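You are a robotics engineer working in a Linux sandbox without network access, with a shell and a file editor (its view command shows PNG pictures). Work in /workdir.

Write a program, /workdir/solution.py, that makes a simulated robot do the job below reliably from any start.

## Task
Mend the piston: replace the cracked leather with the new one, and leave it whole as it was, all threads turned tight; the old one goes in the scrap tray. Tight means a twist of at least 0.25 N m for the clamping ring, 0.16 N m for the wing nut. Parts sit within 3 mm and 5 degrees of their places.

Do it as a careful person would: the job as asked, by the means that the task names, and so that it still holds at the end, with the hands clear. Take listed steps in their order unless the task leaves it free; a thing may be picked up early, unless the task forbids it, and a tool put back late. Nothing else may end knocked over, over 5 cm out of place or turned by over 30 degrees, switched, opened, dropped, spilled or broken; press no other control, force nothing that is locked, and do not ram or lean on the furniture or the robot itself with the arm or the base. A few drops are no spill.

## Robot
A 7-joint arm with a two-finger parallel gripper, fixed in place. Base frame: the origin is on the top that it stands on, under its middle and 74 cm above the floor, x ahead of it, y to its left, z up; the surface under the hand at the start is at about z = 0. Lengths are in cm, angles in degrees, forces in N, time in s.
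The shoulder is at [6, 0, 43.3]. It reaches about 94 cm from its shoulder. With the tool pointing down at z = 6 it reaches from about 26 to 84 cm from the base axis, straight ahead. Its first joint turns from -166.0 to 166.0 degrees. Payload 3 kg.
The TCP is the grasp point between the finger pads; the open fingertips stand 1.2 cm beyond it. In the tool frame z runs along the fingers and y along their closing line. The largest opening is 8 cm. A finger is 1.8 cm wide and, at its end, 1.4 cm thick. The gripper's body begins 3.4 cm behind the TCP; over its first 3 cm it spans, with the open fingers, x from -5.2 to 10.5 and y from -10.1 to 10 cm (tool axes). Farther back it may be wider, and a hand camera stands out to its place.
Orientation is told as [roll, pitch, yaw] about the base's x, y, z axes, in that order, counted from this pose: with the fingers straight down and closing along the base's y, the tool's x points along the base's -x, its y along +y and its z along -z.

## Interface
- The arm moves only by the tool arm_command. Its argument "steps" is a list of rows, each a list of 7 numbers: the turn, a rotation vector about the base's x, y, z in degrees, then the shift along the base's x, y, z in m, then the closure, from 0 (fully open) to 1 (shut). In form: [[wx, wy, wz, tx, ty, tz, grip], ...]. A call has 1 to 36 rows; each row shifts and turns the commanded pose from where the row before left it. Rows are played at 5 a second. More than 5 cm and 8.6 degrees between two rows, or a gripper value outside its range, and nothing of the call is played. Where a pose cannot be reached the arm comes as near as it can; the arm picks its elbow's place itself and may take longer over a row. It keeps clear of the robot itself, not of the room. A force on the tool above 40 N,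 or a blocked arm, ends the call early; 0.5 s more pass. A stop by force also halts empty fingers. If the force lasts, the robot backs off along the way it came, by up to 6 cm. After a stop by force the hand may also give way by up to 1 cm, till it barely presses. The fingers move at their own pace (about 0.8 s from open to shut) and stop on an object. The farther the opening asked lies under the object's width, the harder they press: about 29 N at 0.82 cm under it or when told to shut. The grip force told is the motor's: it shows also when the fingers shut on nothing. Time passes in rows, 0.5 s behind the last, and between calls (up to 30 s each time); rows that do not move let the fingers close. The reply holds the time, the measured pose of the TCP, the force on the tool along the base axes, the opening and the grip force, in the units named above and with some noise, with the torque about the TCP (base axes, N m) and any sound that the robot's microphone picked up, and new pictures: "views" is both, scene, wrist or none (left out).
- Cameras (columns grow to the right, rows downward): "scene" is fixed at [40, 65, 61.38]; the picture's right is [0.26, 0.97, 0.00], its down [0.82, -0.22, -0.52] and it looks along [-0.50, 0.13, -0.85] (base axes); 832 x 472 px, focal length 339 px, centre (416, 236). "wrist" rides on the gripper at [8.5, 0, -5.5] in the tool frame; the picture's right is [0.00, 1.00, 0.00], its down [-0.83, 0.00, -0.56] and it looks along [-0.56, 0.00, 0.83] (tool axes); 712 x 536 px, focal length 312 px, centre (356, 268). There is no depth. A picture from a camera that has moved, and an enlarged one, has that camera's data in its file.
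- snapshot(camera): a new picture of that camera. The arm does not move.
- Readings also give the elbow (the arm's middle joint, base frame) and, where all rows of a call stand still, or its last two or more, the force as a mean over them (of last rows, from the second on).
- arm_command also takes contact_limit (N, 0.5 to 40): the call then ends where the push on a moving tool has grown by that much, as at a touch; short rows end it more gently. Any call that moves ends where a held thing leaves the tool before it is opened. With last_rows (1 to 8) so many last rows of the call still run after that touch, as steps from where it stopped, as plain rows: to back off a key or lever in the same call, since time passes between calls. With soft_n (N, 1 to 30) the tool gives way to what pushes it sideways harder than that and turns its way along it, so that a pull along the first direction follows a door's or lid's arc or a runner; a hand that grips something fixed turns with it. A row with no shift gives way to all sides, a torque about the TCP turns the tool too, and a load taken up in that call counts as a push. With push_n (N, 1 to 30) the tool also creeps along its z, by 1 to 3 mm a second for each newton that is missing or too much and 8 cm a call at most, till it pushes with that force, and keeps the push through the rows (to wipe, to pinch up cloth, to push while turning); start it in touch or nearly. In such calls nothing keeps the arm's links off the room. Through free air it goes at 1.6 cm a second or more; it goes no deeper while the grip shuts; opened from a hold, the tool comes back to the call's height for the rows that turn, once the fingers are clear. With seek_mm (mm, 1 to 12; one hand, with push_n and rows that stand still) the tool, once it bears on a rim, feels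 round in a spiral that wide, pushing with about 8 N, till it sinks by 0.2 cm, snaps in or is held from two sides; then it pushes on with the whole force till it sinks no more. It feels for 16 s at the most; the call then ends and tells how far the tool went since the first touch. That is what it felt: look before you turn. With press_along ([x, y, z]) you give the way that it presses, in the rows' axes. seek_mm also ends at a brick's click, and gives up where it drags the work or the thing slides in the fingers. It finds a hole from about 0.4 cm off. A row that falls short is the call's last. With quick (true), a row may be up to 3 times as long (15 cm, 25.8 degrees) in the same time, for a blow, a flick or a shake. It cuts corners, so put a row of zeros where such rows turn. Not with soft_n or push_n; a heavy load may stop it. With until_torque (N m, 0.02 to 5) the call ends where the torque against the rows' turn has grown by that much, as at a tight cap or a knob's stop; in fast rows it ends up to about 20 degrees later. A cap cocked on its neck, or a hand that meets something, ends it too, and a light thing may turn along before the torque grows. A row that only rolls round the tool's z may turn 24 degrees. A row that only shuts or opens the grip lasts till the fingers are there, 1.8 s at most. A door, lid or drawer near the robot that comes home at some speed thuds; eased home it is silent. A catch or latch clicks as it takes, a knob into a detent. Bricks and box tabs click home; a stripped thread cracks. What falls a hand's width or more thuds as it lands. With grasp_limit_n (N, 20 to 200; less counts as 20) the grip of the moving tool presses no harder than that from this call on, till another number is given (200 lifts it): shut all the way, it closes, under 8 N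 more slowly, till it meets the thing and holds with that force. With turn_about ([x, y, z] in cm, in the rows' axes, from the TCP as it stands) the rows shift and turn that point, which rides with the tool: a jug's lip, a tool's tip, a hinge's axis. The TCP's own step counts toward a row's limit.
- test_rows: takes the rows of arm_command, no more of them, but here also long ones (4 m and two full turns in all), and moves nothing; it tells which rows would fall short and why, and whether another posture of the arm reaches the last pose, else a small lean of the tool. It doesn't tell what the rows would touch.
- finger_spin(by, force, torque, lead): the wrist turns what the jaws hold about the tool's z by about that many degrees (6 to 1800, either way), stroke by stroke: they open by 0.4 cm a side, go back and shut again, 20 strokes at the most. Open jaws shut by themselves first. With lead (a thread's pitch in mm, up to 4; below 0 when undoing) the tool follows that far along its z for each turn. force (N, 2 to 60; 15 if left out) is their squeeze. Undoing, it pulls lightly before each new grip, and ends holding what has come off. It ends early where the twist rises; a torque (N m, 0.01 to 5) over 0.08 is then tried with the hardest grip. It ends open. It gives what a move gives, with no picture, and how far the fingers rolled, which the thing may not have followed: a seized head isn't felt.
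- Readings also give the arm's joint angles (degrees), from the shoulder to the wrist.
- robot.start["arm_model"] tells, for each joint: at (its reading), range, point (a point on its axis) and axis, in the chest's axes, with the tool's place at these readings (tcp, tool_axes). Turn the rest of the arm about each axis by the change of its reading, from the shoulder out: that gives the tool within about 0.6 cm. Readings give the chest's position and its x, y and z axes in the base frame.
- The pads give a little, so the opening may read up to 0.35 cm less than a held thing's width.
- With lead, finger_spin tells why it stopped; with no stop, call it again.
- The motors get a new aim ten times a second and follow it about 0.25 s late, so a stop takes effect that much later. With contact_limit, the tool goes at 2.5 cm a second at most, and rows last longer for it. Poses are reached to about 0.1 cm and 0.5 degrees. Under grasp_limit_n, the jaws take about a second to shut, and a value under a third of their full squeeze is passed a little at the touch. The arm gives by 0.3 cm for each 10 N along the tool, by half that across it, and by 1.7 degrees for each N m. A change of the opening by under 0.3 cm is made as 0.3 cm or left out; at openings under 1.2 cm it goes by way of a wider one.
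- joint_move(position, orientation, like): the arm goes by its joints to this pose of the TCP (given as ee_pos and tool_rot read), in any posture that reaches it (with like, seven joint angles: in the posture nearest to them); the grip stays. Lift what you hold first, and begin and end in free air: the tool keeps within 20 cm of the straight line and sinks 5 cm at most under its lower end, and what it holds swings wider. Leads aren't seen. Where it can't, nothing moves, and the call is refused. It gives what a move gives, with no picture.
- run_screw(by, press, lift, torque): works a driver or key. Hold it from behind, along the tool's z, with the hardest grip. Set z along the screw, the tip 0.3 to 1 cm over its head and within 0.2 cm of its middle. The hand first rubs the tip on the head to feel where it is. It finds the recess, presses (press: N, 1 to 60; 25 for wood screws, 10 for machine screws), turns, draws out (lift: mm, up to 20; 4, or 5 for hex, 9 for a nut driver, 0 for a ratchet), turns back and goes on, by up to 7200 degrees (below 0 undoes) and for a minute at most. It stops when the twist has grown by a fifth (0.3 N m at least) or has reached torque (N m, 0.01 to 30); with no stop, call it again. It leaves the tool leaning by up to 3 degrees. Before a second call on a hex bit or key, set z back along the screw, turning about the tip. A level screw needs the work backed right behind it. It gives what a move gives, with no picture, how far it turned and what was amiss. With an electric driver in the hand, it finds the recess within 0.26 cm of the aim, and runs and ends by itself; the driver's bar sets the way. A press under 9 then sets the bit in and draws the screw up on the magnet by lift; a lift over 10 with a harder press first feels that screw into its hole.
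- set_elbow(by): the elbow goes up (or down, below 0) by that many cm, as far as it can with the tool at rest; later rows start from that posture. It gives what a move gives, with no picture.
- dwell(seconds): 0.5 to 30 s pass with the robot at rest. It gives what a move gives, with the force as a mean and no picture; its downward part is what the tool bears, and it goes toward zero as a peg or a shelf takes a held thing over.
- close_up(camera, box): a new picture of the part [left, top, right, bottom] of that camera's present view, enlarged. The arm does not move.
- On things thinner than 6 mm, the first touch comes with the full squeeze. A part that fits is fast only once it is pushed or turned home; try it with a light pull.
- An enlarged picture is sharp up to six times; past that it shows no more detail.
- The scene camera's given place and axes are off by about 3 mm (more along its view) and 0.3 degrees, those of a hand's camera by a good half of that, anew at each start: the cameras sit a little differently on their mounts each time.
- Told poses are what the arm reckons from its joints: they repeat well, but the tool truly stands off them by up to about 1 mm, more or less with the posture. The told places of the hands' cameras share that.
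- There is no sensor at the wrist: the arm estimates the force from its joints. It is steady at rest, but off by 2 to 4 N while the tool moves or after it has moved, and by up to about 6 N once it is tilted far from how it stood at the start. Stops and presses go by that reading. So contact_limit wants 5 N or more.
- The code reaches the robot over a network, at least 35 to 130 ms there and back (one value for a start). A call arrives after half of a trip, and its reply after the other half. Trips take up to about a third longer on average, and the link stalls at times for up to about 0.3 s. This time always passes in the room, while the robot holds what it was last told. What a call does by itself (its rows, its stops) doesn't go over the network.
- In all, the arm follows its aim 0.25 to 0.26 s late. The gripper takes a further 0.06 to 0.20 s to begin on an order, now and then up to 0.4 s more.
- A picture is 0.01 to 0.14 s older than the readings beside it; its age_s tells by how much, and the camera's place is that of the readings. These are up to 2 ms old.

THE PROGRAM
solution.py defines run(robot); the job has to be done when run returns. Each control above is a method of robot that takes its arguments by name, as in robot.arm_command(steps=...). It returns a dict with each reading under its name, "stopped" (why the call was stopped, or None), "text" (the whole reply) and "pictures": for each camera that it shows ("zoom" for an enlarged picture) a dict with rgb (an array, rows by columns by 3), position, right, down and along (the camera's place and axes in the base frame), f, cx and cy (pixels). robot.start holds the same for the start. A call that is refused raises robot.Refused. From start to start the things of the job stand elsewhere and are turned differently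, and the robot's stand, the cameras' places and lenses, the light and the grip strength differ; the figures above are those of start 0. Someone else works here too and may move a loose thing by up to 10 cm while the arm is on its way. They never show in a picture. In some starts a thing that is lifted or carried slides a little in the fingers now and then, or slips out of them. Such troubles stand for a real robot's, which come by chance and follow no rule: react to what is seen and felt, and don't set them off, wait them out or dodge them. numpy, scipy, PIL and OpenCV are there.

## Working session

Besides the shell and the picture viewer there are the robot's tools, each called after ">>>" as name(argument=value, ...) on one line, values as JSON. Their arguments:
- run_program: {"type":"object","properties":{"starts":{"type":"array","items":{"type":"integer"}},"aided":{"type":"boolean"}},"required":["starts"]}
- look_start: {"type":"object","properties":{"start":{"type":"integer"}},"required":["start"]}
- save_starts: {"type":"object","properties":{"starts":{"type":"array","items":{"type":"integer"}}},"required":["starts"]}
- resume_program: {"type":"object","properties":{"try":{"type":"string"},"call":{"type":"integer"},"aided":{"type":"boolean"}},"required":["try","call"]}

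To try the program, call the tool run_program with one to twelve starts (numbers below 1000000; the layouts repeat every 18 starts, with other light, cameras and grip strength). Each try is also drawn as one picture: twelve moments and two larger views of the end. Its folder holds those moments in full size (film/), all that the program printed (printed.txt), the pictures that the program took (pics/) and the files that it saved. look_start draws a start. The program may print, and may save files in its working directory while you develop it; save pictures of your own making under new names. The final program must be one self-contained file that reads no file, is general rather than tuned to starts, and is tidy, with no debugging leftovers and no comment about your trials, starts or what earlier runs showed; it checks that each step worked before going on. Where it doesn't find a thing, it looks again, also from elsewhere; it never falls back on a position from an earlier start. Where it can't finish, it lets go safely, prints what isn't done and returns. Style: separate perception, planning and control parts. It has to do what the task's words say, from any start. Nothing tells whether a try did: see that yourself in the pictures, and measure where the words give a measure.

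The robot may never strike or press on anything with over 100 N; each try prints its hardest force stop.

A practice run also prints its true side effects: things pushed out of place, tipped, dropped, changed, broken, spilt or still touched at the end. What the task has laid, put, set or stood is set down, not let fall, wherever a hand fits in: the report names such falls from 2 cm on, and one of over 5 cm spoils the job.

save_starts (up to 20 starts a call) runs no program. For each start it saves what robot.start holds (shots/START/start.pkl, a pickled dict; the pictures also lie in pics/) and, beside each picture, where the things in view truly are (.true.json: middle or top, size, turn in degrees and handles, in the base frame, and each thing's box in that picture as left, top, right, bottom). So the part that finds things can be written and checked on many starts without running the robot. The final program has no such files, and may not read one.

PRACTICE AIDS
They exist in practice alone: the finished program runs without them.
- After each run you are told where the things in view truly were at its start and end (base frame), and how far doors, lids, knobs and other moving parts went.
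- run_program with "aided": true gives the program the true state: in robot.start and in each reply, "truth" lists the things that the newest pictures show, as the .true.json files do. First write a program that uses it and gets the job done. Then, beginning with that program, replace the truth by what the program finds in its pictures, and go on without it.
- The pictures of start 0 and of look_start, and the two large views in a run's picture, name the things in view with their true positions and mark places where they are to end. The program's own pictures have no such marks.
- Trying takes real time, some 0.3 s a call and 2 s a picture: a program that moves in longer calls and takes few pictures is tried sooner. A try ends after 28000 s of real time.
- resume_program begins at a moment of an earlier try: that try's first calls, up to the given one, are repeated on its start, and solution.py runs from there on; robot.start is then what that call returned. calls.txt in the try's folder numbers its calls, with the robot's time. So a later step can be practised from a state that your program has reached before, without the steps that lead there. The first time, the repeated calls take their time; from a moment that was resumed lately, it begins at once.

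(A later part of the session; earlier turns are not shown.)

```bash
cd /workdir; cat src/c_parts.py src/d_planning.py
```

```text
def leather_cup(colour):
    profile = [(0.85, 0.0), (2.55, 0.0), (2.9, 0.45), (2.9, 1.74), (2.65, 1.74), (2.55, 0.42), (0.85, 0.42)]
    return Shape([(profile, 0)], [band(1.2, 0.42, colour), band(1.9, 0.42, colour), band(2.77, 1.74, colour)])


OLD_LEATHER_SHAPE = leather_cup(BLACK)
NEW_LEATHER_SHAPE = leather_cup(TAN)
RING_SHAPE = Shape([([(0.85, 0.0), (2.44, 0.0), (2.38, 2.8), (0.83, 2.8)], 0)],
                   [band(1.05, 2.8, BRASS), band(2.15, 2.8, BRASS)])
RING_HOLES = band(1.6, 2.8, DARK_GREY + BLACK)
RUBBER_SHAPE = Shape([([(0.67, 0.0), (2.82, 0.0), (2.82, 0.5), (0.67, 0.5)], 0)],
                     [band(1.0, 0.5, RED), band(2.45, 0.5, RED)])
WEIGHT_SHAPE = Shape([([(0.67, 0.0), (2.12, 0.0), (2.12, 0.88), (1.92, 1.1), (1.22, 1.1), (1.19, 1.47),
                        (0.67, 1.5)], 0)], [band(0.9, 1.5, DARK_GREY), band(1.7, 1.12, DARK_GREY)])
NUT_SHAPE = Shape([([(0.53, 0.0), (1.05, 0.0), (1.05, 1.22), (0.53, 1.22)], 0),
                   ([(1.0, 0.4), (1.96, 0.75), (2.48, 1.75), (2.15, 2.4), (1.45, 2.22), (1.0, 1.27)], 0.48)],
                  [band(0.78, 1.22, GREY)])
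ROD_SHAPE = Shape([([(0.0, 7.7), (0.6, 7.7), (0.6, 11.8), (0.47, 11.8), (0.47, 13.4), (0.0, 13.4)], 0)], [])
STACK = ROD_SHAPE + RUBBER_SHAPE.raised(9.2) + WEIGHT_SHAPE.raised(9.7) + NUT_SHAPE.raised(11.8)
PISTON = STACK + Shape([([(0.0, 6.0), (2.9, 6.0), (2.9, 7.7), (0.0, 7.7)], 0)],
                       [band(3.8, 0.9, GREEN), band(9.0, 0.0, WOOD)])
UPRIGHT = ((0, 0, 0),)
EITHER_WAY_UP = UPRIGHT + ((180, 0, 0),)
NUT_RESTS = EITHER_WAY_UP + ((90, 0, 0), (122, 0, 0), (0, 113, 0))
TRAY_HALF = np.array([6.5, 5.5])
TRAY_HEIGHT, TRAY_FLOOR = 2.5, 0.4
PISTON_HEIGHT = 14.2
PISTON_HULL = np.concatenate([Shape.circle(r, z, 16)[0] for r, z in ((7.5, 0.0), (3.6, PISTON_HEIGHT))])
STACK_HULL = np.concatenate([Shape.circle(r, z, 16)[0] for r, z in ((3.0, 6.0), (2.5, PISTON_HEIGHT))])


def fit_quality(picture, shape, pose):
    """0 to 1: high only where both the edges and the colours are those of the shape."""
    edges = edge_match(picture, shape, pose, NO_SHIFT, 0.06)[0]
    return math.sqrt(edges * colour_match(picture, shape, pose)[0])


def locate(picture, shape, around, reach):
    """The likeliest upright pose of a shape within reach of a place (at its height), and its quality."""
    shifts = grid(span(reach, 0.3), span(reach, 0.3), [0.0])[:, :, 0]
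    likely = colour_match(picture, shape, Pose.upright(around), shifts.reshape(-1, 3))
    likely = ndimage.gaussian_filter(likely.reshape(shifts.shape[:2]), 1.0)
    peaks = likely == ndimage.maximum_filter(likely, 7)
    found = []
    for shift in shifts[peaks][np.argsort(-likely[peaks])[:6]]:
        poses = [Pose.upright(around + shift, yaw) for yaw in (range(0, 180, 12) if shape.winged else [0])]
        pose = best_pose([picture], shape, poses, grid(span(0.9, 0.1), span(0.9, 0.1), [0.0]), 0.1)
        pose = refine([picture], shape, pose, [0.3, 0.3, 0, 0, 0, 6.0 * shape.winged])
        found.append((pose, fit_quality(picture, shape, pose)))
    return max(found, key=lambda item: item[1])


def locate_held(picture, shape, expected):
    """The pose of a part between the fingers, where it may have slid or swung, and its quality."""
    closing, found = picture.tool.axes[:, 1], []
    for slide, swing in ((0.3, 5), (1.2, 20)):
        slides = grid(span(slide, 0.08), span(slide, 0.08)) @ np.array([np.cross(closing, UP), UP])
        poses = [expected.nudged(np.r_[0, 0, 0, angle * closing]) for angle in span(swing, 5)]
        pose = best_pose([picture], shape, poses, slides, 0.07)
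        found.append(refine([picture], shape, pose, [0.3] * 3 + [2.0] * 3))
    pose = max(found, key=lambda pose: edge_match(picture, shape, pose, NO_SHIFT, 0.025)[0])
    return pose, fit_quality(picture, shape, pose)


def locate_on_rod(picture, shape, piston, heights):
    """The likeliest pose of a part on the piston's rod at one of the heights, and its quality."""
    poses = [Pose.upright(piston, yaw) for yaw in (range(0, 180, 6) if shape.winged else [0])]
    pose = best_pose([picture], shape, poses, grid([0.0], [0.0], heights), 0.08)
    pose = refine([picture], shape, pose, [0, 0, 0.3, 0, 0, 6.0 * shape.winged])
    return pose, fit_quality(picture, shape, pose)


def colour_spots(pictures, shape, around, reach):
    """The places where the pictures agree on a spot of the shape's colour and size, the plainest first."""
    cell = 0.5
    cells = at_height(around, 1.0) + grid(span(reach, cell), span(reach, cell), [0.0])[:, :, 0]
    alike, sightings = np.zeros((2, *cells.shape[:2]))
    for picture in pictures:
        pixels = picture.project(cells)
        alike += picture.shows(pixels) * picture.sample(likeness(picture.colour, shape.colour), pixels)
        sightings += picture.shows(pixels)
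    inner, outer = (ndimage.gaussian_filter(alike / sightings.clip(1.5), share * shape.radius / cell)
                    for share in (0.5, 1.3))
    contrast = inner - 1.5 * outer
    peaks = (contrast == ndimage.maximum_filter(contrast, 9)) & (contrast > 0.08)
    return cells[peaks][np.argsort(-contrast[peaks])]


def evidence(picture, shape, pose):
    """How much of the picture a pose explains: each edge that is found adds to it, each one missing takes away."""
    share = len(outline(picture, shape, pose)[0]) / len(shape.points)
    return (2 * share * (edge_match(picture, shape, pose, NO_SHIFT, 0.04) - 0.2)
            + 0.6 * colour_match(picture, shape, pose))[0]


def locate_astray(pictures, shape, around, rests):
    """The pose of a part that may lie any way up, from close pictures, and its quality.

    The rests are the turns that bring it into the ways it can lie on the bare table; these get a head start over
    leaning on something. Metal that lies askew mirrors the table, so colour counts for little in the quality.
    """
    def poses_about(middle, tipped):
        count = 30 if shape.winged else max(round(24 * math.hypot(*tipped[:2, 2])), 1)
        attitudes = [turn(360 * index / count * UP) @ tipped for index in range(count)]
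        return [Pose(middle - axes @ shape.middle, axes) for axes in attitudes]

    def alike(picture):
        image = (likeness(picture.colour, shape.colour) * picture.open_view).astype(np.float32)
        inner, outer = (cv2.GaussianBlur(image, (0, 0), share * shape.radius * picture.scale(around))
                        for share in (0.55, 1.3))
        return picture.sample(inner - outer, picture.project(cells))

    def fitted(poses, shifts, freedom):
        pose = best_pose(pictures, shape, poses, shifts, 0.2)
        pose = best_pose(pictures, shape, [pose], grid(*[span(reach, 0.1) for reach in freedom[:3]]), 0.08)
        return refine(pictures, shape, refine(pictures, shape, pose, freedom), freedom)

    def mean(measure, pose, *options):
        return np.mean([measure(picture, shape, pose, *options) for picture in pictures])

    cells = at_height(around, 2.0) + grid(span(2.4, 0.2), span(2.4, 0.2), span(1.4, 0.2)).reshape(-1, 3)
    middle, found = cells[sum(map(alike, pictures)).argmax()], []
    for lean in range(0, max(90, np.max(rests)) + 1, 15):
        poses = poses_about(middle, turn([lean, 0.0, 0.0]))
        found.append((fitted(poses, grid(*[span(0.9, 0.3)] * 3), [0.3] * 3 + [6.0] * 3), 0.0))
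    for tipped in turn(rests):
        poses = poses_about(at_height(around, ((shape.middle - shape.points) @ tipped[2]).max()), tipped)
        shifts = grid(span(3.0, 0.2), span(3.0, 0.2), [0.0])
        found.append((fitted(poses, shifts, [0.3, 0.3, 0.1, 0, 0, 6.0 * shape.winged]), 0.08))
    pose, _ = max(found, key=lambda item: mean(evidence, item[0]) + item[1])
    return pose, mean(edge_match, pose, NO_SHIFT, 0.04) + 0.2 * mean(colour_match, pose)


def locate_tray(picture, around, reach):
    """The likeliest pose of the scrap tray and its quality: a rectangle that is blue from foot to rim."""
    cell = 0.3
    cells = at_height(around, 0) + grid(span(reach + 9, cell), span(reach + 9, cell), [0.0])[:, :, 0]
    foot, rim = (picture.project(cells + z * UP) for z in (0.6, TRAY_HEIGHT))
    blue = np.minimum(*(likeness(picture.sample(picture.colour, pixels), BLUE) for pixels in (foot, rim)))
    votes = ((2 * blue - 1) * (picture.shows(foot) & picture.shows(rim))).astype(np.float32)
    near, found = grid(span(10.2, cell), span(10.2, cell), [0.0])[:, :, 0], []
    for yaw in range(0, 180, 3):
        beyond = (np.abs(Pose.upright(np.zeros(3), yaw).inward(near)[..., :2]) - TRAY_HALF).max(-1)
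        inside, border = beyond < 0, (beyond >= 0) & (beyond < 1.2)
        kernel = (inside / inside.sum() - border / border.sum()).astype(np.float32) / 2
        score = cv2.filter2D(votes, -1, kernel, borderType=cv2.BORDER_CONSTANT)
        best = np.unravel_index(score.argmax(), score.shape)
        found.append((Pose.upright(cells[best], yaw), score[best]))
    return max(found, key=lambda item: item[1])


def calibrate(pictures, rough):
    """The piston's pose and the camera's mount, from close pictures taken at several headings."""
    pairings = []
    for picture in pictures:
        pose = best_pose([picture], STACK, [rough], grid(span(0.9, 0.06), span(0.9, 0.06), [0.0]), 0.05)
        pose = refine([picture], STACK, pose, [0.3, 0.3, 0.3, 0, 0, 3.0])
        pairings.append((picture, nearby_edges(picture, STACK, pose, 0.05)))
    return solve(pairings, rough, [1.0, 1.0, 0.06, 0, 0, 5.0], np.full(6, 0.2))


class Survey:
    """What pictures from above tell of the piston's surroundings: bare table, and tall things.

    Space is clear wherever some picture looks through it onto the table or onto something low.
    """

    REACH, HEIGHT = 55, 30

    def __init__(self, pictures, piston):
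        self.corner = at_height(piston, 0) - (self.REACH, self.REACH, 0)
        cells = at_height(piston, 0) + grid(span(self.REACH, 1), span(self.REACH, 1), np.arange(self.HEIGHT + 1))
        clear, covered = np.zeros((2, *cells.shape[:3]), bool)
        wood, sightings = np.zeros((2, *cells.shape[:2]))
        for picture in pictures:
            pixels = picture.project(cells)
            shown = picture.shows(pixels)
            tall = picture.sample(self._tall_things(picture, piston), pixels) > 0.5
            clear |= shown & ~tall
            covered |= shown & tall
            in_sight = (shown & ~tall)[:, :, 0]
            wood += in_sight * picture.sample(likeness(picture.colour, WOOD), pixels[:, :, 0])
            sightings += in_sight
        footing = ndimage.binary_opening((covered & ~clear)[:, :, 0], iterations=1)
        footing = ndimage.binary_dilation(footing, iterations=1)
        self._to_tall = ndimage.distance_transform_edt(clear | ~footing[:, :, None]) - 0.5
        bare = ndimage.median_filter(wood > 0.6 * sightings, 3)
        self._to_not_bare = ndimage.distance_transform_edt(np.pad(bare, 1))[1:-1, 1:-1] - 0.5
        self._table = cells[:, :, 0, :2]

    @staticmethod
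    def _tall_things(picture, piston):
        low = (likeness(picture.colour, WARM + BLUE) > 0.5) | picture.hull(piston + PISTON_HULL)
        low = cv2.morphologyEx(low.astype(np.uint8), cv2.MORPH_CLOSE, np.ones((5, 5), np.uint8))
        _, labels, stats, _ = cv2.connectedComponentsWithStats(low)
        drawn_on_something = stats[labels, cv2.CC_STAT_AREA] < 0.03 * low.size
        return ((low == 0) | drawn_on_something).astype(np.float32)

    def _look_up(self, field, points):
        index = np.moveaxis((points - self.corner)[..., :field.ndim], -1, 0)
        return ndimage.map_coordinates(field, index, order=1, mode="nearest")

    def room(self, points):
        """The distance from each point to the nearest tall thing."""
        return np.hypot(self._look_up(self._to_tall, points).clip(0), (points[..., 2] - self.HEIGHT).clip(0))

    def bare(self, points):
        """The radius of bare table round each point."""
        return self._look_up(self._to_not_bare, points)

    def mark_taken(self, points):
        """Counts the table as not bare under these points."""
        distance = np.linalg.norm(self._table[:, :, None] - points[:, :2], axis=-1).min(-1)
        self._to_not_bare = np.minimum(self._to_not_bare, distance - 1.0)


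# ----------------------------------------------------------------------------------------------
# Planning
# ----------------------------------------------------------------------------------------------

class Unfinished(Exception):
    """The job cannot go on."""


@dataclass(frozen=True)
class Stance:
    """Where a point that rides with the tool is to be, and how the tool is to be turned."""
    position: np.ndarray
    heading: float
    tilt: float

    def raised(self, height):
        return replace(self, position=self.position + height * UP)

    def at(self, z):
        return replace(self, position=at_height(self.position, z))

    def tool(self, point):
        axes = tool_axes(self.heading, self.tilt)
        return Pose(self.position - axes @ point, axes)

    def toward(self, other, share):
        return Stance(*(a + (b - a) * share for a, b in
                        ((self.position, other.position), (self.heading, other.heading), (self.tilt, other.tilt))))


@dataclass(frozen=True)
class Hold:
    """A way of gripping a part that lies askew."""
    stance: Stance
    width: float
    leeway: float           # how much higher the fingers would still hold it
    release_tilt: float     # the tilt of the hand that brings the part most nearly upright
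    cost: float


TCP = np.zeros(3)


class Kinematics:
    """The arm's joints, from the model that the robot gives."""

    def __init__(self, start):
        model = start["arm_model"]
        chest = Pose(np.array(start["chest position"]), np.array(start["chest axes"]).T)
        self.rest, self.limits = np.array(model["at"]), np.array(model["range"])
        self.points = chest.outward(np.array(model["point"]))
        self.axes = np.array(model["axis"]) @ chest.axes.T
        self.tool = Pose(chest.outward(np.array(model["tcp"])), chest.axes @ np.array(model["tool_axes"]).T)
        self.shoulder = self.points[0]

    def bearing(self, point):
        return azimuth(point - self.shoulder)

    def forward(self, angles):
        """For each row of joint angles: the joints' points and axes, the TCP and the tool's axes."""
        rotation, shift = np.tile(np.eye(3), (len(angles), 1, 1)), np.zeros((len(angles), 3))
        points, axes = [], []
        for point, axis, change in zip(self.points, self.axes, (angles - self.rest).T):
            points.append(rotation @ point + shift)
            axes.append(rotation @ axis)
            joint = turn(axes[-1] * change[:, None])
            rotation = joint @ rotation
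            shift = np.einsum("nij,nj->ni", joint, shift - points[-1]) + points[-1]
        return np.stack(points, 1), np.stack(axes, 1), rotation @ self.tool.position + shift, rotation @ self.tool.axes

    def inverse(self, positions, tools, headings):
        """Joint angles with the elbow up, the joints' points and axes, and how far each pose is missed."""
        angles = np.array([(bearing, 35.0, 0.0, 100.0, 0.0, 45.0, bearing - heading)
                           for bearing, heading in zip(map(self.bearing, positions), headings)])
        for _ in range(40):
            points, axes, tcp, tool = self.forward(angles)
            error = np.hstack([positions - tcp, 30 * Rotation.from_matrix(tools @ tool.swapaxes(1, 2)).as_rotvec()])
            jacobian = np.concatenate([np.cross(axes, tcp[:, None] - points), 30 * axes], -1)
            jacobian[:, 2] = 0.0
            change = np.linalg.solve(jacobian @ jacobian.swapaxes(1, 2) + 4 * np.eye(7), jacobian @ error[..., None])
            change = np.degrees(change[..., 0])
            angles += change / np.maximum(np.abs(change).max(1, keepdims=True) / 10, 1)
        return angles, points, axes, np.linalg.norm(error, axis=1)


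class Planner:
    """Chooses stances and ways that the arm reaches and that keep clear of the things on the table.

    Things are upright cylinders (x, y, radius, height); the arm and the hand are balls (x, y, z, radius).
    """

    HAND = np.array([(0.0, y, -5.8, 2.6) for y in span(7.5, 2.5)] + [(0.0, y, -8.8, 3.2) for y in span(6, 3)]
                    + [(-3.2, y, -6.0, 2.2) for y in span(2, 2)] + [(4.5, 0, -6.2, 2.2), (8.3, 0, -6.3, 2.9)]
                    + [(0.0, 8.5, -11.8, 2.6), (0.0, 0.0, -13.5, 5.2), (0.0, 0.0, -19.0, 5.5), (0.0, 0.0, -24.0, 5.5)])
    # Share of the way from the wrist to the elbow, offset along the sixth joint's axis, and radius.
    FOREARM = np.array([(share, 0.0, 6.5) for share in np.linspace(0, 1, 8)]
                       + [(0.0, 8.0, 5.0), (0.2, 9.0, 3.5), (0.4, 6.0, 4.5)])
    PALM_CORNERS = np.array([(-5.2, 0.0, -3.4), (10.5, 0.0, -3.4)])
    HOLDS = ((-24, -0.7), (-24, 0), (-12, 0), (0, 0), (20, 0), (40, 0), (40, 0.7))    # tilt, and how far off centre
    STRAIGHTEST_ELBOW = 30.0
    EASY_JOINTS = {3: (42.0, 155.0), 4: (-80.0, 80.0), 5: (-10.0, 150.0)}

    def __init__(self, kinematics):
        self.kinematics = kinematics
        self.survey = None
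        self.things = {}

    def note(self, name, position, radius, height):
        self.things[name] = np.array([[position[0], position[1], radius, height]])

    def note_piston(self, position):
        self.note("piston", position, 3.0, PISTON_HEIGHT)
        self.note("piston's foot", position, 6.5, 1.6)

    def note_tray(self, tray):
        rim = [(x, y, 0.0) for x in span(6.4, 0.8) for y in (-5.4, 5.4)]
        rim += [(x, y, 0.0) for x in (-6.4, 6.4) for y in span(4.8, 0.8)]
        self.things["tray"] = np.array([(x, y, 0.15, TRAY_HEIGHT) for x, y, _ in tray.outward(np.array(rim))])

    def forget(self, name):
        self.things.pop(name, None)

    @staticmethod
    def fingertips(tool, opening):
        """The corners of the two fingertips."""
        corners = [(x, side * (opening / 2 + out), 1.2) for side in (-1, 1) for x in (-0.9, 0.9) for out in (0.0, 1.4)]
        return tool.outward(np.array(corners))

    def clutter(self, tool, opening):
        """How nearly the hand comes down on something other than bare table; 0 where it is well clear."""
        balls = tool.outward(self.HAND[:, :3])
        low = balls[balls[:, 2] - self.HAND[:, 3] < 2.5]
        return (3 * (2 - self.survey.bare(self.fingertips(tool, opening))).clip(0).mean()
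                + 0.2 * (3 - self.survey.bare(low)).clip(0).sum())

    def touchdown(self, tilt, held):
        """The TCP's height at which the tilted hand, or the points that it holds, meet the table."""
        tool = Pose(np.zeros(3), tool_axes(0.0, tilt))
        corners = np.vstack([tool.outward(np.vstack([held, self.PALM_CORNERS])), self.fingertips(tool, 0.0)])
        return -min(corners[:, 2].min(), (tool.outward(self.HAND[:, :3])[:, 2] - self.HAND[:, 3]).min())

    def headings(self, position, step):
        """The headings that the wrist allows there."""
        low, high = self.kinematics.bearing(position) - self.kinematics.limits[6, ::-1]
        return np.arange(low + 10, high - 10, step)

    def half_turn(self, position, yaw):
        """The heading, as near along this yaw as the wrist allows, that leaves room for half a turn to the left."""
        low, high = self.headings(position, 1)[[0, -1]] - (0, 180)
        return float(np.clip(yaw + 180 * round(((low + high) / 2 - yaw) / 180), low, high))

    def _gaps(self, balls, ignore):
        gaps = np.full(balls.shape[:-1], 50.0) if self.survey is None else self.survey.room(balls[..., :3])
        for name, cylinders in self.things.items():
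            if name not in ignore:
                beside = np.linalg.norm(balls[..., None, :2] - cylinders[:, :2], axis=-1) - cylinders[:, 2]
                above = balls[..., None, 2] - cylinders[:, 3]
                gap = np.hypot(beside.clip(0), above.clip(0)) + np.maximum(beside, above).clip(max=0)
                gaps = np.minimum(gaps, gap.min(-1))
        return gaps - balls[..., 3]

    def assess(self, stances, point, opening, ignore=(), load=0.0):
        """For each stance the least gap to any thing, and the strain on the joints (infinite out of reach)."""
        tools = [stance.tool(point) for stance in stances]
        positions, axes = np.array([tool.position for tool in tools]), np.array([tool.axes for tool in tools])
        headings = [stance.heading for stance in stances]
        angles, joints, joint_axes, missed = self.kinematics.inverse(positions, axes, headings)
        fingers = [(0.0, side * (opening / 2 + out), z, radius) for side in (-1, 1)
                   for out, z, radius in ((0.7, 0.4, 0.9), (0.9, -1.0, 1.1), (1.3, -2.5, 1.4))]
        hand = np.vstack([self.HAND, fingers + ([(*point, load)] if load else [])])
        hand = np.dstack([positions[:, None] + hand[:, :3] @ axes.swapaxes(1, 2), np.tile(hand[:, 3], (len(tools), 1))])
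        frame = np.stack([joints[:, 3] - joints[:, 4], joint_axes[:, 5]], 1)
        forearm = joints[:, 4:5] + self.FOREARM[:, :2] @ frame
        forearm = np.dstack([forearm, np.tile(self.FOREARM[:, 2], (len(tools), 1))])
        gaps = np.minimum(self._gaps(np.hstack([hand, forearm]), ignore).min(1), (forearm @ (0, 0, 1, -1)).min(1))
        low, high = self.kinematics.limits.T
        spare = np.minimum(angles - low, high - angles).min(1)
        strain = (1 - spare / 20).clip(0) + sum(np.abs(angles[:, joint] - angles[:, joint].clip(*easy)) / 15
                                                for joint, easy in self.EASY_JOINTS.items())
        reached = (missed < 0.1) & (spare > 0) & (angles[:, 3] > self.STRAIGHTEST_ELBOW)
        return gaps, np.where(reached, strain, np.inf)

    def choose(self, stances, point, opening, ignore=(), costs=0.0, enough=3.0):
        """The stance with the most room and the least strain and cost; None if none has room."""
        if not stances:
            return None
        gaps, strain = self.assess(stances, point, opening, ignore)
        merit = np.where(gaps > -0.2, np.minimum(gaps, enough), -np.inf) - strain - costs
        return stances[merit.argmax()] if np.isfinite(merit.max()) else None

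    def holds(self, shape, pose):
        """The ways of gripping a part across its axis as it lies, with the fingertips above what it lies on."""
        points, axis = pose.outward(shape.points), pose.axes[:, 2]
        floor = points[:, 2].min() if points[:, 2].min() > 0.4 else 0.0
        for heading in self.headings(pose.position, 6):
            closing = direction(heading + 90)
            askew = abs(closing @ axis) + 1.2 * shape.winged * np.abs(closing @ pose.axes)[:2].min()
            if askew > 0.5:
                continue
            across = points @ closing
            patches = [points[side > side.max() - 0.15] for side in (across, -across)]
            contact = np.mean([patch.mean(0) for patch in patches], 0)
            top = min(patch[:, 2].max() for patch in patches)
            lean = math.degrees(math.atan2(axis @ direction(heading), axis[2]))
            rests_on_side = np.ptp(points @ np.cross(closing, axis)) < 2 * shape.height
            for tilt, aside in self.HOLDS:
                tip = tool_axes(heading, tilt) @ (-0.9 * np.clip(tilt / 20, -1, 1), 0.0, 1.2)
                depth = np.clip(1 + (contact[2] - floor - 0.1) / tip[2], 0.25, 1)
                stance = Stance(contact - depth * tip + aside * direction(heading), heading, tilt)
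                leeway = max(top - (stance.position + tip)[2] - 0.3, 0.3)
                release, lean_left = self._righting(tilt, lean, rests_on_side)
                cost = lean_left / 12 + 2 * (lean_left > 40) + 3 * askew + abs(tilt) / 50 + 2 * abs(aside)
                clutter = 0.0 if floor else self.clutter(stance.tool(TCP), np.ptp(across) + 1.4)
                yield Hold(stance, np.ptp(across), leeway, release, cost + clutter)

    @staticmethod
    def _righting(tilt, lean, rests_on_side):
        """The tilt at which to let go of a leaning part that was gripped at this tilt, and the lean that is left.

        Beyond 45 degrees the palm keeps the part off the table, so it is left to tip upright by itself,
        and one that can rest on its side is turned over in two goes.
        """
        upright = wrapped(tilt - lean - 30) + 30
        release = float(np.clip(upright, -24, np.clip(upright - 35, 45, 62 if rests_on_side else 85)))
        return release, abs(upright - release)

    def tilted_stroke(self, position, tilt, point, arc):
        """The middle heading of the best arc for turning the tilted hand about the piston."""
        headings = self.headings(position, 5)
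        stances = [Stance(position, heading, tilt) for heading in headings]
        gaps, strain = self.assess(stances, point, FULL_OPENING, ("piston",))
        merit = np.minimum(gaps, 5.0) - strain.clip(max=50)
        merit = ndimage.minimum_filter1d(merit, round(arc / 5) + 1, mode="constant", cval=-99)
        return headings[(merit - 0.004 * np.abs(headings - self.kinematics.bearing(position))).argmax()]

    def within_easy_reach(self, place):
        shoulder = self.kinematics.shoulder
        reach = np.clip(apart(place, shoulder), 36.0, 66.0)
        return at_height(shoulder + reach * direction(self.kinematics.bearing(place)), place[2])

    def _crossings(self, start, goal):
        """Ways across, the lowest first: straight, or with the hand upright while it turns."""
        lowest = max(start.position[2], goal.position[2])
        for z in [lowest] + [z for z in (7.0, 11.0, 15.0, 18.0, 22.0, 27.0, 33.0) if z > lowest + 1]:
            ends = [start.at(z), goal.at(z)]
            yield ends
            yield [ends[0], *(Stance(self.within_easy_reach(end.position), end.heading, 0.0) for end in ends), ends[1]]

    def way(self, start, goal, point, opening, load):
        """The stances that lead to the goal: up, across where there is room and no added strain, and down."""
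        tried, end_gaps = [], None
        for corners in self._crossings(start, goal):
            stances = [a.toward(b, share) for a, b in zip(corners, corners[1:])
                       for share in np.linspace(0, 1, 24 // (len(corners) - 1))]
            gaps, strain = self.assess(stances, point, opening, load=load)
            end_gaps = gaps[[0, -1]] if end_gaps is None else end_gaps
            leeway = np.linspace(0, 12, len(stances))
            wanted = np.minimum(np.minimum(end_gaps[0] + leeway, end_gaps[1] + leeway[::-1]) - 0.3, 2.0)
            strain = strain.clip(max=10)
            fault = (wanted - gaps).clip(0).max() + max(strain.max() - strain[[0, -1]].max() - 0.5, 0)
            tried.append((fault, corners + [goal]))
            if not fault:
                break
        return min(tried, key=lambda item: item[0])[1]

    def parking_places(self, piston):
        """Places on the bare table with room round them for the hand, the best first."""
        places = at_height(piston, 0) + grid(span(36, 1.5), span(36, 1.5), [0.0]).reshape(-1, 3)
        reach = np.linalg.norm((places - self.kinematics.shoulder)[:, :2], axis=1)
        beside_things = self._gaps(np.c_[places, np.zeros(len(places))], ())
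        beside_tall = self.survey.room(places + 10 * UP)
        from_piston = np.linalg.norm(places - at_height(piston, 0), axis=1)
        usable = (self.survey.bare(places) > 5) & (beside_things > 5) & (reach > 30) & (reach < 68)
        cost = (np.abs(from_piston - 17) + 2 * (8 - beside_things).clip(0) + 2 * (9 - self.survey.bare(places)).clip(0)
                + (22 - beside_tall).clip(0) + 0.5 * (np.abs(reach - 48) - 8).clip(0))
        return places[usable][np.argsort(cost[usable])]
```

```bash
cd /workdir; cat src/e_control.py; cat dev/hook.py
```

```text
# ----------------------------------------------------------------------------------------------
# Control
# ----------------------------------------------------------------------------------------------

class Setback(Exception):
    """A step went wrong in a way that allows another attempt."""


class Slipped(Setback):
    """The held part has left the fingers."""


class Arm:
    """Moves the tool and the fingers, and keeps track of the pose that the robot has been told."""

    def __init__(self, robot, kinematics):
        self.robot, self.reading = robot, robot.start
        self.closure = float(np.clip(1 - self.opening / FULL_OPENING, 0, 1))
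        self.held_width = None
        self.kinematics = kinematics
        self._aim_at_tool()

    @property
    def tool(self):
        axes = Rotation.from_euler("xyz", self.reading["tool_rot"], degrees=True).as_matrix() @ FINGERS_DOWN
        return Pose(np.array(self.reading["ee_pos"], float), axes)

    @property
    def opening(self):
        return self.reading["gripper_width"]

    @property
    def twist(self):
        """The twist about the vertical with which the work resists being screwed down."""
        return self.reading["moment"][2]

    def stance(self, point=TCP):
        return Stance(self.aim.outward(point), self.heading, self.tilt)

    def _aim_at_tool(self):
        self.aim = self.tool
        near_heading = self.kinematics.bearing(self.aim.position) - self.reading["joint angles"][6]
        _, closing, fingers = self.aim.axes.T
        heading = math.degrees(math.atan2(-closing[0], closing[1]))
        self.heading = heading + 360 * round((near_heading - heading) / 360)
        self.tilt = math.degrees(math.atan2(-fingers @ direction(heading), -fingers[2]))

    def _play(self, rows, **options):
        self.reading = self.robot.arm_command(steps=[[*map(float, row), self.closure] for row in rows], **options)
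        short = any(key.startswith("out of reach") for key in self.reading)
        return self.reading["stopped"] or ("the pose is out of reach" if short else None)

    def _check_hold(self, stop):
        if self.held_width and ("left the tool" in (stop or "") or self.opening < 0.6 * self.held_width):
            self.held_width = None
            raise Slipped("the part slipped from the fingers")

    def move(self, goal, point=TCP, step=3.0, rate=8.0, **options):
        """Goes straight to a stance, by so many cm and degrees a row. Tells why it stopped early, if it did."""
        start, origin = self.stance(point), self.aim
        angle = math.hypot(goal.heading - start.heading, goal.tilt - start.tilt)
        length = np.linalg.norm(goal.position - start.position)
        count = max(math.ceil(max(length / step, angle / rate)), 1)
        tools = [origin] + [start.toward(goal, share).tool(point) for share in np.linspace(0, 1, count + 1)]
        rows = [(*Rotation.from_matrix(b.axes @ a.axes.T).as_rotvec(degrees=True), *(b.position - a.position) / 100)
                for a, b in zip(tools, tools[1:])]
        stop = None
        while rows and not stop:
            stop, rows = self._play(rows[:36], **options), rows[36:]
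        if not stop:
            self.aim, self.heading, self.tilt = tools[-1], goal.heading, goal.tilt
        elif "line" in stop and angle < 0.5:
            way = (goal.position - start.position) / length
            self.aim = Pose(origin.position + way * ((self.tool.position - origin.position) @ way), tools[-1].axes)
        else:
            self._aim_at_tool()
        self._check_hold(stop)
        return stop

    def move_freely(self, goal, point=TCP, **options):
        """A move through free air, which also corrects what is known of the commanded pose."""
        stop = self.move(goal, point, **options)
        tool = self.tool
        miss = np.r_[tool.position - self.aim.position,
                     Rotation.from_matrix(tool.axes @ self.aim.axes.T).as_rotvec(degrees=True)]
        if stop or np.linalg.norm(miss[:3]) > 1.5 or np.linalg.norm(miss[3:]) > 5:
            self._aim_at_tool()
            raise Setback(f"the arm was held up: {stop or 'it did not get there'}")
        self.aim = self.aim.nudged(0.5 * miss)

    def lower(self, z, point=TCP, step=0.5, beyond=0.0):
        """Brings the point down to that height or so much beyond, slowly at the end, or until it touches.

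        The force reading jumps at times, so a touch that comes early only counts when it is felt twice.
        Tells the point's height at the end.
        """
        touch = math.inf
        while True:
            slow = self.stance(point).position[2] < z + 0.7
            goal = self.stance(point).at(z - beyond if slow else z + 0.5)
            stop = self.move(goal, point, step=0.08 if slow else step, contact_limit=6)
            height = self.tool.outward(point)[2]
            if (slow and not stop) or (stop and (height < z + 0.1 or height > touch - 0.15)):
                return height
            if stop:
                touch, step = height, 0.15

    def rise(self, height):
        """Goes up, and stops where something holds it back."""
        if self.move(self.stance().raised(height), step=0.5, contact_limit=12):
            raise Setback("something held the hand back as it rose")

    @property
    def wound_up(self):
        """Whether the elbow has wandered far round from its usual place."""
        return abs(self.reading["joint angles"][2]) > 50

    @property
    def folded(self):
        """Whether the elbow is bent as far as it goes."""
        return self.reading["joint angles"][3] > self.kinematics.limits[3, 1] - 3

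    def unwind(self):
        tool = self.tool
        usual = self.kinematics.inverse(tool.position[None], tool.axes[None], [self.heading])[0][0]
        self.reading = self.robot.joint_move(position=self.reading["ee_pos"], orientation=self.reading["tool_rot"],
                                             like=usual.tolist())
        self._aim_at_tool()

    def feel_for_hole(self):
        stop = self._play([(0,) * 6] * 3, push_n=6, seek_mm=3, press_along=[0, 0, -1])
        self._aim_at_tool()
        self._check_hold(stop)

    def open(self, width=FULL_OPENING):
        self.held_width = None
        self.closure = float(np.clip(1 - width / FULL_OPENING, 0, 1))
        self._work_fingers()

    def grip(self, width, tolerance):
        """Shuts the fingers. Tells whether they hold something of that width."""
        self.closure = 1.0
        self._work_fingers()
        self.held_width = self.opening if abs(self.opening - width) < tolerance else None
        return self.held_width is not None

    def _work_fingers(self):
        if self._play([(0,) * 6]):
            self._aim_at_tool()

    def comes_up(self):
        """Pulls lightly at what is gripped. Tells whether it is free; if not, the pull is let off again."""
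        start, height = self.stance(), self.tool.position[2]
        self.move(start.raised(0.4))
        if self.tool.position[2] - height > 0.22:
            return True
        self.move(start)
        return False


class Eye:
    """Takes pictures with the hand camera."""

    def __init__(self, robot, arm):
        self.robot, self.arm = robot, arm
        self.mount = np.zeros(6)
        self.first = Picture(robot.start["pictures"]["wrist"], arm.tool, arm.opening, self.mount)
        self.wood = self.first.wood

    def _picture(self, shot):
        return Picture(shot, self.arm.tool, self.arm.opening, self.mount, self.wood)

    def wide(self):
        picture = self._picture(self.robot.snapshot(camera="wrist")["pictures"]["wrist"])
        self.wood = picture.wood
        return picture

    def close(self, point, radius):
        """An enlarged picture of what lies within the radius of a point."""
        frame = np.array(self.first.colour.shape[1::-1])
        seen_from_first = self.first.tool.outward(self.arm.tool.inward(point))
        half = frame / 2 * np.clip(2 * radius * self.first.scale(seen_from_first) / frame[1], 1 / 6, 1)
        centre = np.clip(self.first.project(seen_from_first), half, frame - half)
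        box = [int(side) for side in (*(centre - half), *(centre + half))]
        return self._picture(self.robot.close_up(camera="wrist", box=box)["pictures"]["zoom"])



# ---- development hook
import pickle as _pk, time as _time, traceback as _tb
_log=open('log.txt','w'); _T={}; _S=dict(n=0,call=0,job=None,shot=None)
def _p(*a): print(*a,file=_log); _log.flush()
def _r(x,n=2): return np.round(np.array(x,float),n).tolist()
def _tr(name):
    t=_T.get(name)
    return '' if not t or 'centre' not in t else f"{t['centre']} yaw {t.get('yaw')} tilt {t.get('tilt')}"
class _Proxy:
    def __init__(s,r): s.r=r; s.start=r.start; s.Refused=r.Refused; s._truth(r.start)
    def _truth(s,rep):
        job=_S['job']
        for t in rep.get('truth',[]):
            o=_T.get(t['name']); c=lambda t:np.array(t.get('centre',t.get('top')),float)
            busy=job and job.arm.closure==1 and np.linalg.norm(c(t)-job.arm.tool.position)<25 and t['name']==_S.get('part')
            if o and not busy and np.linalg.norm(c(o)-c(t))>0.6: _p('  !!MOVED',t['name'],c(o),'->',c(t),'tilt',t.get('tilt'))
            _T[t['name']]=t
    def __getattr__(s,name):
        def f(**kw):
            rep=getattr(s.r,name)(**kw); _S['call']+=1; s._truth(rep)
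            if name=='joint_move': _p('  ELBOW',rep['text'][-300:].replace('\n',' | '))
            if 'ee_pos' in rep and name!='snapshot':
                import sys
                fr=sys._getframe(1); st=[]
                while fr and len(st)<4:
                    if fr.f_code.co_name not in ('_play','g','move','_work_fingers','attempt','run','_run'): st.append(fr.f_code.co_name)
                    fr=fr.f_back
                x=''; t=_T.get(_S.get('part'))
                if t and 'centre' in t and kw.get('steps') and kw['steps'][0][6]==1:
                    R=Rotation.from_euler('xyz',rep['tool_rot'],degrees=True).as_matrix()@FINGERS_DOWN
                    x=f"held {_r(R.T@(np.array(t['centre'])-rep['ee_pos']))} z{t['centre'][2]} y{t['yaw']} t{t['tilt']}"
                snd=[l for l in rep['text'].split('\n') if 'sound' in l or 'heard' in l]
                _p(_S['call'],'<'.join(st[:3]),'t',rep['t'],rep['ee_pos'],rep['tool_rot'],'F',rep['contact_force'],'Mz',rep['moment'][2],'w',rep['gripper_width'],'J',[round(a) for a in rep['joint angles']],x,'!!SHORT' if any(k.startswith('out of') for k in rep) else '',(rep['stopped'] or '')[8:70],*snd)
            else: _S['shot']=rep['pictures'].get('zoom') or rep['pictures'].get('wrist')
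            return rep
        return f
_pinit=Picture.__init__
def _init(s,shot,tool,opening,mount,wood=None):
    _pinit(s,shot,tool,opening,mount,wood); s._src=(shot,opening,wood); s._truth=dict(_T); s._call=_S['call']
Picture.__init__=_init
def _wrap(name):
    fn=globals()[name]
    def g(picture,*a):
        t0=_time.process_time(); out=fn(picture,*a); pose,q=out[:2]; more=[]
        if isinstance(picture,list): picture,*more=picture[::-1]
        nm='scrap tray' if name=='locate_tray' else next((p.name for p in (NUT,WEIGHT,RUBBER,RING,OLD_LEATHER,NEW_LEATHER) if hasattr(a[0],'faces') and p.shape.bodies==a[0].bodies and p.shape.faces[0][1]==a[0].faces[0][1]),'piston')
        t=picture._truth.get(nm); e=''
        if t and 'centre' in t and nm!='scrap tray':
            e=f"err {_r(pose.outward(UP*t['size'][2]/2)-t['centre'])} true tilt {t['tilt']} yaw {t['yaw']}"
        _p(f'  SEE {name} {nm} q {q:.2f} at {_r(pose.position)} yaw {pose.yaw:.0f} lean {pose.lean:.1f} {e} pic {picture._call} {_time.process_time()-t0:.1f}s')
        shot=dict(picture._src[0]); shot['rgb']=cv2.imencode('.png',shot['rgb'])[1]
        job=_S['job']
        _pk.dump(dict(tag=name,name=nm,pic=shot,tool=(picture.tool.position,picture.tool.axes),opening=picture._src[1],wood=picture._src[2],mount=picture.mount,truth=picture._truth,
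                      found=(pose.position,pose.axes,q),lying={p.name:(x.position,x.axes) for p,x in job.lying.items()},
                      more=[dict(pic=dict(m._src[0],rgb=cv2.imencode('.png',m._src[0]['rgb'])[1]),tool=(m.tool.position,m.tool.axes),opening=m._src[1]) for m in more],piston=None if job.piston is None else job.piston.position,args=[(x.position,x.axes) if isinstance(x,Pose) else x for x in a if not isinstance(x,Shape)]),
                 open(f"cap_{picture._call:03d}_{name}_{nm.split()[-1] if 'leather' not in nm else nm.split()[0]}.pkl",'wb'))
        return out
    globals()[name]=g
for _n in [n for n in list(globals()) if n.startswith('locate')]: _wrap(_n)
_jinit=Job.__init__
def _ji(s,robot): _jinit(s,robot); _S['job']=s
Job.__init__=_ji
_att=Job.attempt
def _attempt(s,step,arguments):
    def g(*a):
        _S['part']=a[0].name if a else None; _p('STEP',step.__name__,_S['part'])
        return step(*a)
    _att(s,g,arguments)
    if step.__name__=='look_over': _pk.dump(dict(bare=s.planner.survey._to_not_bare,corner=s.planner.survey.corner),open('survey.pkl','wb'))
    if not arguments and s.piston: _p('  piston',_r(s.piston.position),round(s.piston.yaw,1),'mount',_r(s.eye.mount),'lean',s.lean_heading)
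Job.attempt=_attempt
_sinit=Setback.__init__
def _si(s,*a):
    _sinit(s,*a); _p('  !!SETBACK',*a,_tr(_S.get('part'))); print('setback',_S['call'],*a)
Setback.__init__=_si
_run=run
def run(robot):
    try: _run(_Proxy(robot))
    except Exception: _p(_tb.format_exc()); print(_tb.format_exc()[-900:])
```

```bash
cd /workdir; sed -n 1,330p src/f_job.py
```

```text
# ----------------------------------------------------------------------------------------------
# The job
# ----------------------------------------------------------------------------------------------

@dataclass(frozen=True)
class Thread:
    pitch: float
    entry: float        # height of the part's underside where the thread takes
    arc: float          # turn of one stroke
    rate: float         # degrees a row while it runs freely
    twist: float        # what it is tightened to: the twist asked, and a margin for the reading

    @property
    def lead(self):
        return self.pitch * self.arc / 360


@dataclass(frozen=True, eq=False)
class Part:
    name: str
    shape: Shape
    seat: float         # height of its underside on the finished piston
    width: float        # opening of the fingers that hold it
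    grip: float         # height of the TCP over its underside
    tilt: float = 0.0   # a tilted hand lets the rod pass in front of the palm
    setback: float = 0.0
    thread: Thread = None
    lowest: float = 0.0  # below this height it is gripped higher up, clear of what is round it
    marks: tuple = ()
    rests: tuple = EITHER_WAY_UP

    @property
    def point(self):
        """The middle of its underside in the tool's frame, when it is held."""
        return np.array([-self.setback, 0.0, -self.grip]) @ tool_axes(0.0, self.tilt)

    @property
    def rest(self):
        """The height down to which it slides on the rod without being turned."""
        return self.thread.entry if self.thread else self.seat

    @property
    def clear_width(self):
        """An opening in which it can turn freely."""
        return min(2 * self.shape.radius + 1.7, FULL_OPENING)

    @property
    def table_width(self):
        """The opening with which it is picked off the table."""
        return min(self.width + 2.0, self.clear_width)


NUT = Part("wing nut", NUT_SHAPE, 11.8, 1.95, 1.4, thread=Thread(0.15, 12.7, 180.0, 22.5, 0.55), rests=NUT_RESTS)
WEIGHT = Part("valve weight", WEIGHT_SHAPE, 9.7, 4.0, 1.4)
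RUBBER = Part("valve rubber", RUBBER_SHAPE, 9.2, 5.3, 1.25, rests=UPRIGHT)
RING = Part("clamping ring", RING_SHAPE, 6.4, 4.85, 2.3, 40.0, 0.1, Thread(0.2, 7.2, 90.0, 8.2, 0.6),
            lowest=7.2, marks=(RING_HOLES,))
OLD_LEATHER = Part("cracked leather", OLD_LEATHER_SHAPE, 6.0, 5.65, 1.8, 40.0, 0.3)
NEW_LEATHER = replace(OLD_LEATHER, name="new leather", shape=NEW_LEATHER_SHAPE)

ROD_TOP = 13.4
OVER_ROD = ROD_TOP + 0.8
OVERVIEW = 38.0
SURE = 0.58     # the least quality of a sighting that is believed at once
FAIRLY_SURE = 0.5
DOUBT = 0.25    # how far a height that is seen may be off
BLOCKED = 7.0   # the clutter at which the fingers are sure to land on something
ATTEMPTS = 6


class Job:
    """The steps of the repair. Each starts from what it sees, so it can be tried again."""

    def __init__(self, robot):
        self.kinematics = Kinematics(robot.start)
        self.arm = Arm(robot, self.kinematics)
        self.eye = Eye(robot, self.arm)
        self.planner = Planner(self.kinematics)
        self.piston = self.tray = self.carried = self.lean_heading = self.trouble = None
        self.lying = {}
        self.sides = itertools.cycle([(-60, 60), (-85, 25), (-25, 85)])

    def steps(self):
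        steps = [("find the piston, the tray and the new leather", self.look_over, ())]
        steps += [(f"take off the {part.name}", self.take_off, (part,)) for part in (NUT, WEIGHT, RUBBER, RING)]
        steps += [("put the cracked leather in the scrap tray", self.scrap, (OLD_LEATHER,))]
        steps += [(f"fit the {part.name}", self.fit, (part,)) for part in (NEW_LEATHER, RING, RUBBER, WEIGHT, NUT)]
        return steps + [("clear the hand", self.withdraw, ())]

    def attempt(self, step, arguments):
        self.trouble = None
        for _ in range(ATTEMPTS):
            try:
                if self.trouble:
                    self.free_hand()
                self.ease_elbow()
                return step(*arguments)
            except Setback as setback:
                self.trouble = setback
        raise Unfinished(str(self.trouble))

    # Moving about

    def travel(self, goal, point=TCP):
        load = self.carried.shape.radius if self.carried else (self.arm.held_width or 0.0) / 2
        for stance in self.planner.way(self.arm.stance(point), goal, point, self.arm.opening, load):
            here = self.arm.stance(point)
            turned = math.hypot(stance.heading - here.heading, stance.tilt - here.tilt)
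            if stance is goal or np.linalg.norm(stance.position - here.position) > 0.5 or turned > 20:
                self.arm.move_freely(stance, point)

    def ease_elbow(self):
        if self.piston and self.arm.wound_up:
            self.travel(self.view_stance(self.piston.position))
            self.arm.unwind()

    def rise_clear(self, z):
        height = z - self.arm.stance().position[2]
        if height > 0:
            self.arm.rise(height)

    def near_rod(self):
        return self.piston is not None and apart(self.arm.tool.position, self.piston.position) < 6

    def free_hand(self):
        """Sets down what is carried, lets go of anything else and lifts the hand off it."""
        here = self.arm.stance()
        if self.arm.folded and (here.position[2] > 16 or not self.near_rod()):
            outward = 6 * direction(self.kinematics.bearing(here.position))
            self.arm.move(replace(here, position=here.position + outward), contact_limit=8)
        part = self.carried if self.arm.held_width else None
        self.carried = part
        if part:
            self.rise_clear(part.grip + (OVER_ROD if self.near_rod() else 4.0))
            self.park(part)
        elif self.arm.held_width and not self.near_rod():
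            self.put_down_here()
        else:
            self.arm.open(FULL_OPENING if self.near_rod() else min(self.arm.opening + 1.0, FULL_OPENING))
            self.rise_clear(17.0 if self.near_rod() else 7.0)

    def put_down_here(self):
        if self.arm.held_width:
            self.arm.lower(2.5, beyond=1.5)
        self.release()
        self.rise_clear(17.0)

    def withdraw(self):
        self.rise_clear(17.0)
        self.arm.move_freely(self.arm.stance().at(30.0))

    # Looking

    def view_stance(self, place, z=OVERVIEW):
        """The stance above a place, or as near to it as the arm comes with ease."""
        return Stance(self.planner.within_easy_reach(at_height(place, z)), self.kinematics.bearing(place), 20.0)

    def view(self, place, z=OVERVIEW):
        self.travel(self.view_stance(place, z))
        return self.eye.wide()

    def viewpoints(self, piston):
        ahead = Pose.upright(piston, self.kinematics.bearing(piston))
        return ahead.outward(np.array([(2.0, 0, 0), (8, 18, 0), (22, 0, 0), (2, -20, 0)]))

    def views(self, first=None):
        """Pictures from above the place where a thing was, then from all round the piston."""
        if first is not None:
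            yield self.view(first, 26.0)
        for place in self.viewpoints(self.piston.position):
            yield self.view(place)

    def find_piston(self):
        scan = (self.view(self.kinematics.shoulder + 42 * direction(bearing)) for bearing in (20, 65, -25, -70, 110))
        for picture in itertools.chain([self.eye.first], scan):
            pose, quality = locate(picture, PISTON, picture.on_plane(picture.centre * (1, 0.75), 0.0), 50)
            if quality > SURE:
                picture = self.view(self.viewpoints(pose.position)[0])
                pose, quality = locate(picture, PISTON, pose.position, 6)
                if quality > SURE:
                    return pose, picture
        raise Setback("the piston is not to be seen")

    def find_tray(self, pictures):
        for picture in pictures:
            tray, quality = locate_tray(picture, picture.on_plane(picture.centre, 0.0), 36)
            if quality > 0.55:
                self.tray = tray
                self.planner.note_tray(tray)
                return
        raise Setback("the scrap tray is not to be seen")

    def find(self, part, pictures):
        for picture in pictures:
            picture = picture.without(self.piston.position + STACK_HULL)
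            pose, quality = locate(picture, part.shape.surrounded(WOOD), picture.on_plane(picture.centre, 0.0), 30)
            if quality > SURE:
                return self.note(part, pose)
        raise Setback(f"the {part.name} is not to be seen")

    def note(self, part, pose):
        self.lying[part] = pose
        self.planner.note(part.name, pose.position, part.shape.radius, part.shape.height)

    def lose(self, part):
        """Forgets where a part lay, and tells that place."""
        self.planner.forget(part.name)
        return self.lying.pop(part).position

    def look_over(self):
        self.piston, picture = self.find_piston()
        self.planner.note_piston(self.piston.position)
        pictures = [picture] + [self.view(place) for place in self.viewpoints(self.piston.position)[1:]]
        self.planner.survey = Survey(pictures, self.piston.position)
        self.find_tray(itertools.chain(pictures, self.views()))
        self.find(NEW_LEATHER, itertools.chain(pictures, self.views()))
        self.lean_heading = self.planner.tilted_stroke(self.on_axis(RING.lowest), RING.tilt, RING.point,
                                                       RING.thread.arc + 40) + 20
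        self.measure_piston()

    def measure_piston(self):
        """Finds the piston's axis, the way its wings stand, and how the camera sits on the hand."""
        def picture_from(z, heading, tilt):
            self.travel(Stance(self.on_axis(z), heading, tilt))
            return self.eye.close(self.on_axis(10.7), 4.8)

        pictures = [picture_from(18.0, self.lean_heading, RING.tilt)]
        self.piston, quality = locate(pictures[0], STACK, self.piston.position, 1.5)
        if quality < SURE:
            raise Setback("the piston does not look as it should")
        start = self.planner.half_turn(self.piston.position, self.piston.yaw)
        pictures += [picture_from(z, start + turned, 0.0) for z, turned in ((16.5, 180), (18.0, 90), (16.5, 0))]
        self.arm.lower(13.4)
        pictures.append(self.eye.close(self.on_axis(11.5), 4.0))
        self.rise_clear(16.5)
        self.piston, self.eye.mount = calibrate(pictures, self.piston)

    def on_axis(self, z):
        return self.piston.position + z * UP

    def height_on_rod(self, part):
        """The height at which the part is seen on the piston's rod; None if it is not there."""
        first = self.arm.heading if self.near_rod() else self.lean_heading
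        for heading in (first, first + (100 if first < self.kinematics.bearing(self.piston.position) + 45 else -100)):
            self.travel(Stance(self.on_axis(17.5), heading, 0.0))
            picture = self.eye.close(self.on_axis((part.seat + ROD_TOP) / 2 + 0.5), 5.0)
            pose, quality = locate_on_rod(picture, part.shape, self.piston.position,
                                          np.arange(part.seat - 0.3, ROD_TOP + 0.1, 0.06))
            if quality > SURE:
                if part.shape.winged:
                    self.piston = Pose.upright(self.piston.position, pose.yaw)
                return pose.position[2] - self.piston.position[2]
        return None

    def held_point(self, part):
        """Where the middle of the carried part's underside is in the tool's frame, and how far the part leans."""
        expected = Pose.upright(self.arm.tool.outward(part.point), self.arm.heading)
        picture = self.eye.close(expected.outward(part.shape.middle), part.shape.radius + 1.2)
        pose, quality = locate_held(picture, part.shape, expected)
        return (self.arm.tool.inward(pose.position), pose.lean) if quality > FAIRLY_SURE else (part.point, 0.0)

    # Taking parts off the piston and putting them on

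    def stroke_stance(self, part, z, screwing_on):
        """The stance in which the hand takes hold of a part that is on the rod at that height."""
        if part.tilt:
            heading = self.lean_heading - (part.thread.arc / 2 if part.thread else 0.0)
        else:
            heading = self.planner.half_turn(self.piston.position, self.piston.yaw)
        if screwing_on and part.thread:
            heading += part.thread.arc
        return Stance(self.on_axis(max(z, part.lowest)), heading, part.tilt)

    def take_hold(self, part, stance):
        self.arm.open(part.clear_width)
        self.travel(stance.at(OVER_ROD + 0.6), part.point)
        if self.arm.lower(stance.position[2], part.point) > stance.position[2] + 0.3:
            raise Setback(f"the hand met something on its way to the {part.name}")
        self.arm.move_freely(stance, part.point)
        self.close_on(part)

    def close_on(self, part, hold=None):
        if not (self.arm.grip(hold.width - 0.3, 0.8) if hold else self.arm.grip(part.width, 0.35)):
            raise Setback(f"the fingers did not get hold of the {part.name}")

    def regrip(self, part, z, heading):
        self.arm.open(part.clear_width)
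        self.arm.move_freely(Stance(self.on_axis(max(z, part.lowest)), heading, part.tilt), part.point,
                             rate=part.thread.rate)
        self.close_on(part)

    def screw(self, part, angle, press=0.0, **options):
        """Turns the gripped part along its thread; a positive angle undoes it."""
        stance = self.arm.stance(part.point).raised(part.thread.pitch * angle / 360 - press)
        return self.arm.move(replace(stance, heading=stance.heading + angle), part.point,
                             rate=part.thread.rate, **options)

    def lift_off(self, part, z):
        self.take_hold(part, self.stroke_stance(part, z, False))
        if part.thread:
            self.unscrew(part, z)
        self.carried = part
        self.rise_clear(OVER_ROD + part.grip + 0.4)

    def unscrew(self, part, z):
        thread, start = part.thread, self.arm.heading
        if z > thread.entry - DOUBT and self.arm.comes_up():
            return
        while z < thread.entry + 2 * DOUBT:
            if self.screw(part, thread.arc):
                raise Setback(f"the {part.name} does not turn")
            z += thread.lead
            if z > thread.entry - DOUBT and self.arm.comes_up():
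                return
            self.regrip(part, min(z, thread.entry), start)
        raise Setback(f"the {part.name} does not come off")

    def slide_on(self, part):
        """Brings the carried part down the rod as far as it goes without turning."""
        rest = self.on_axis(part.rest)
        stance = self.stroke_stance(part, OVER_ROD + 0.4, True)
        self.travel(stance, part.point)
        for _ in range(2):
            point, lean = self.held_point(part)
            if lean > 5 or np.linalg.norm(point - part.point) > 0.7:
                raise Setback(f"the {part.name} sits badly in the fingers")
            self.arm.move_freely(stance.at(OVER_ROD), point)
            for _ in range(4):
                if self.arm.lower(rest[2], point, step=0.25, beyond=0.8) < rest[2] + DOUBT:
```

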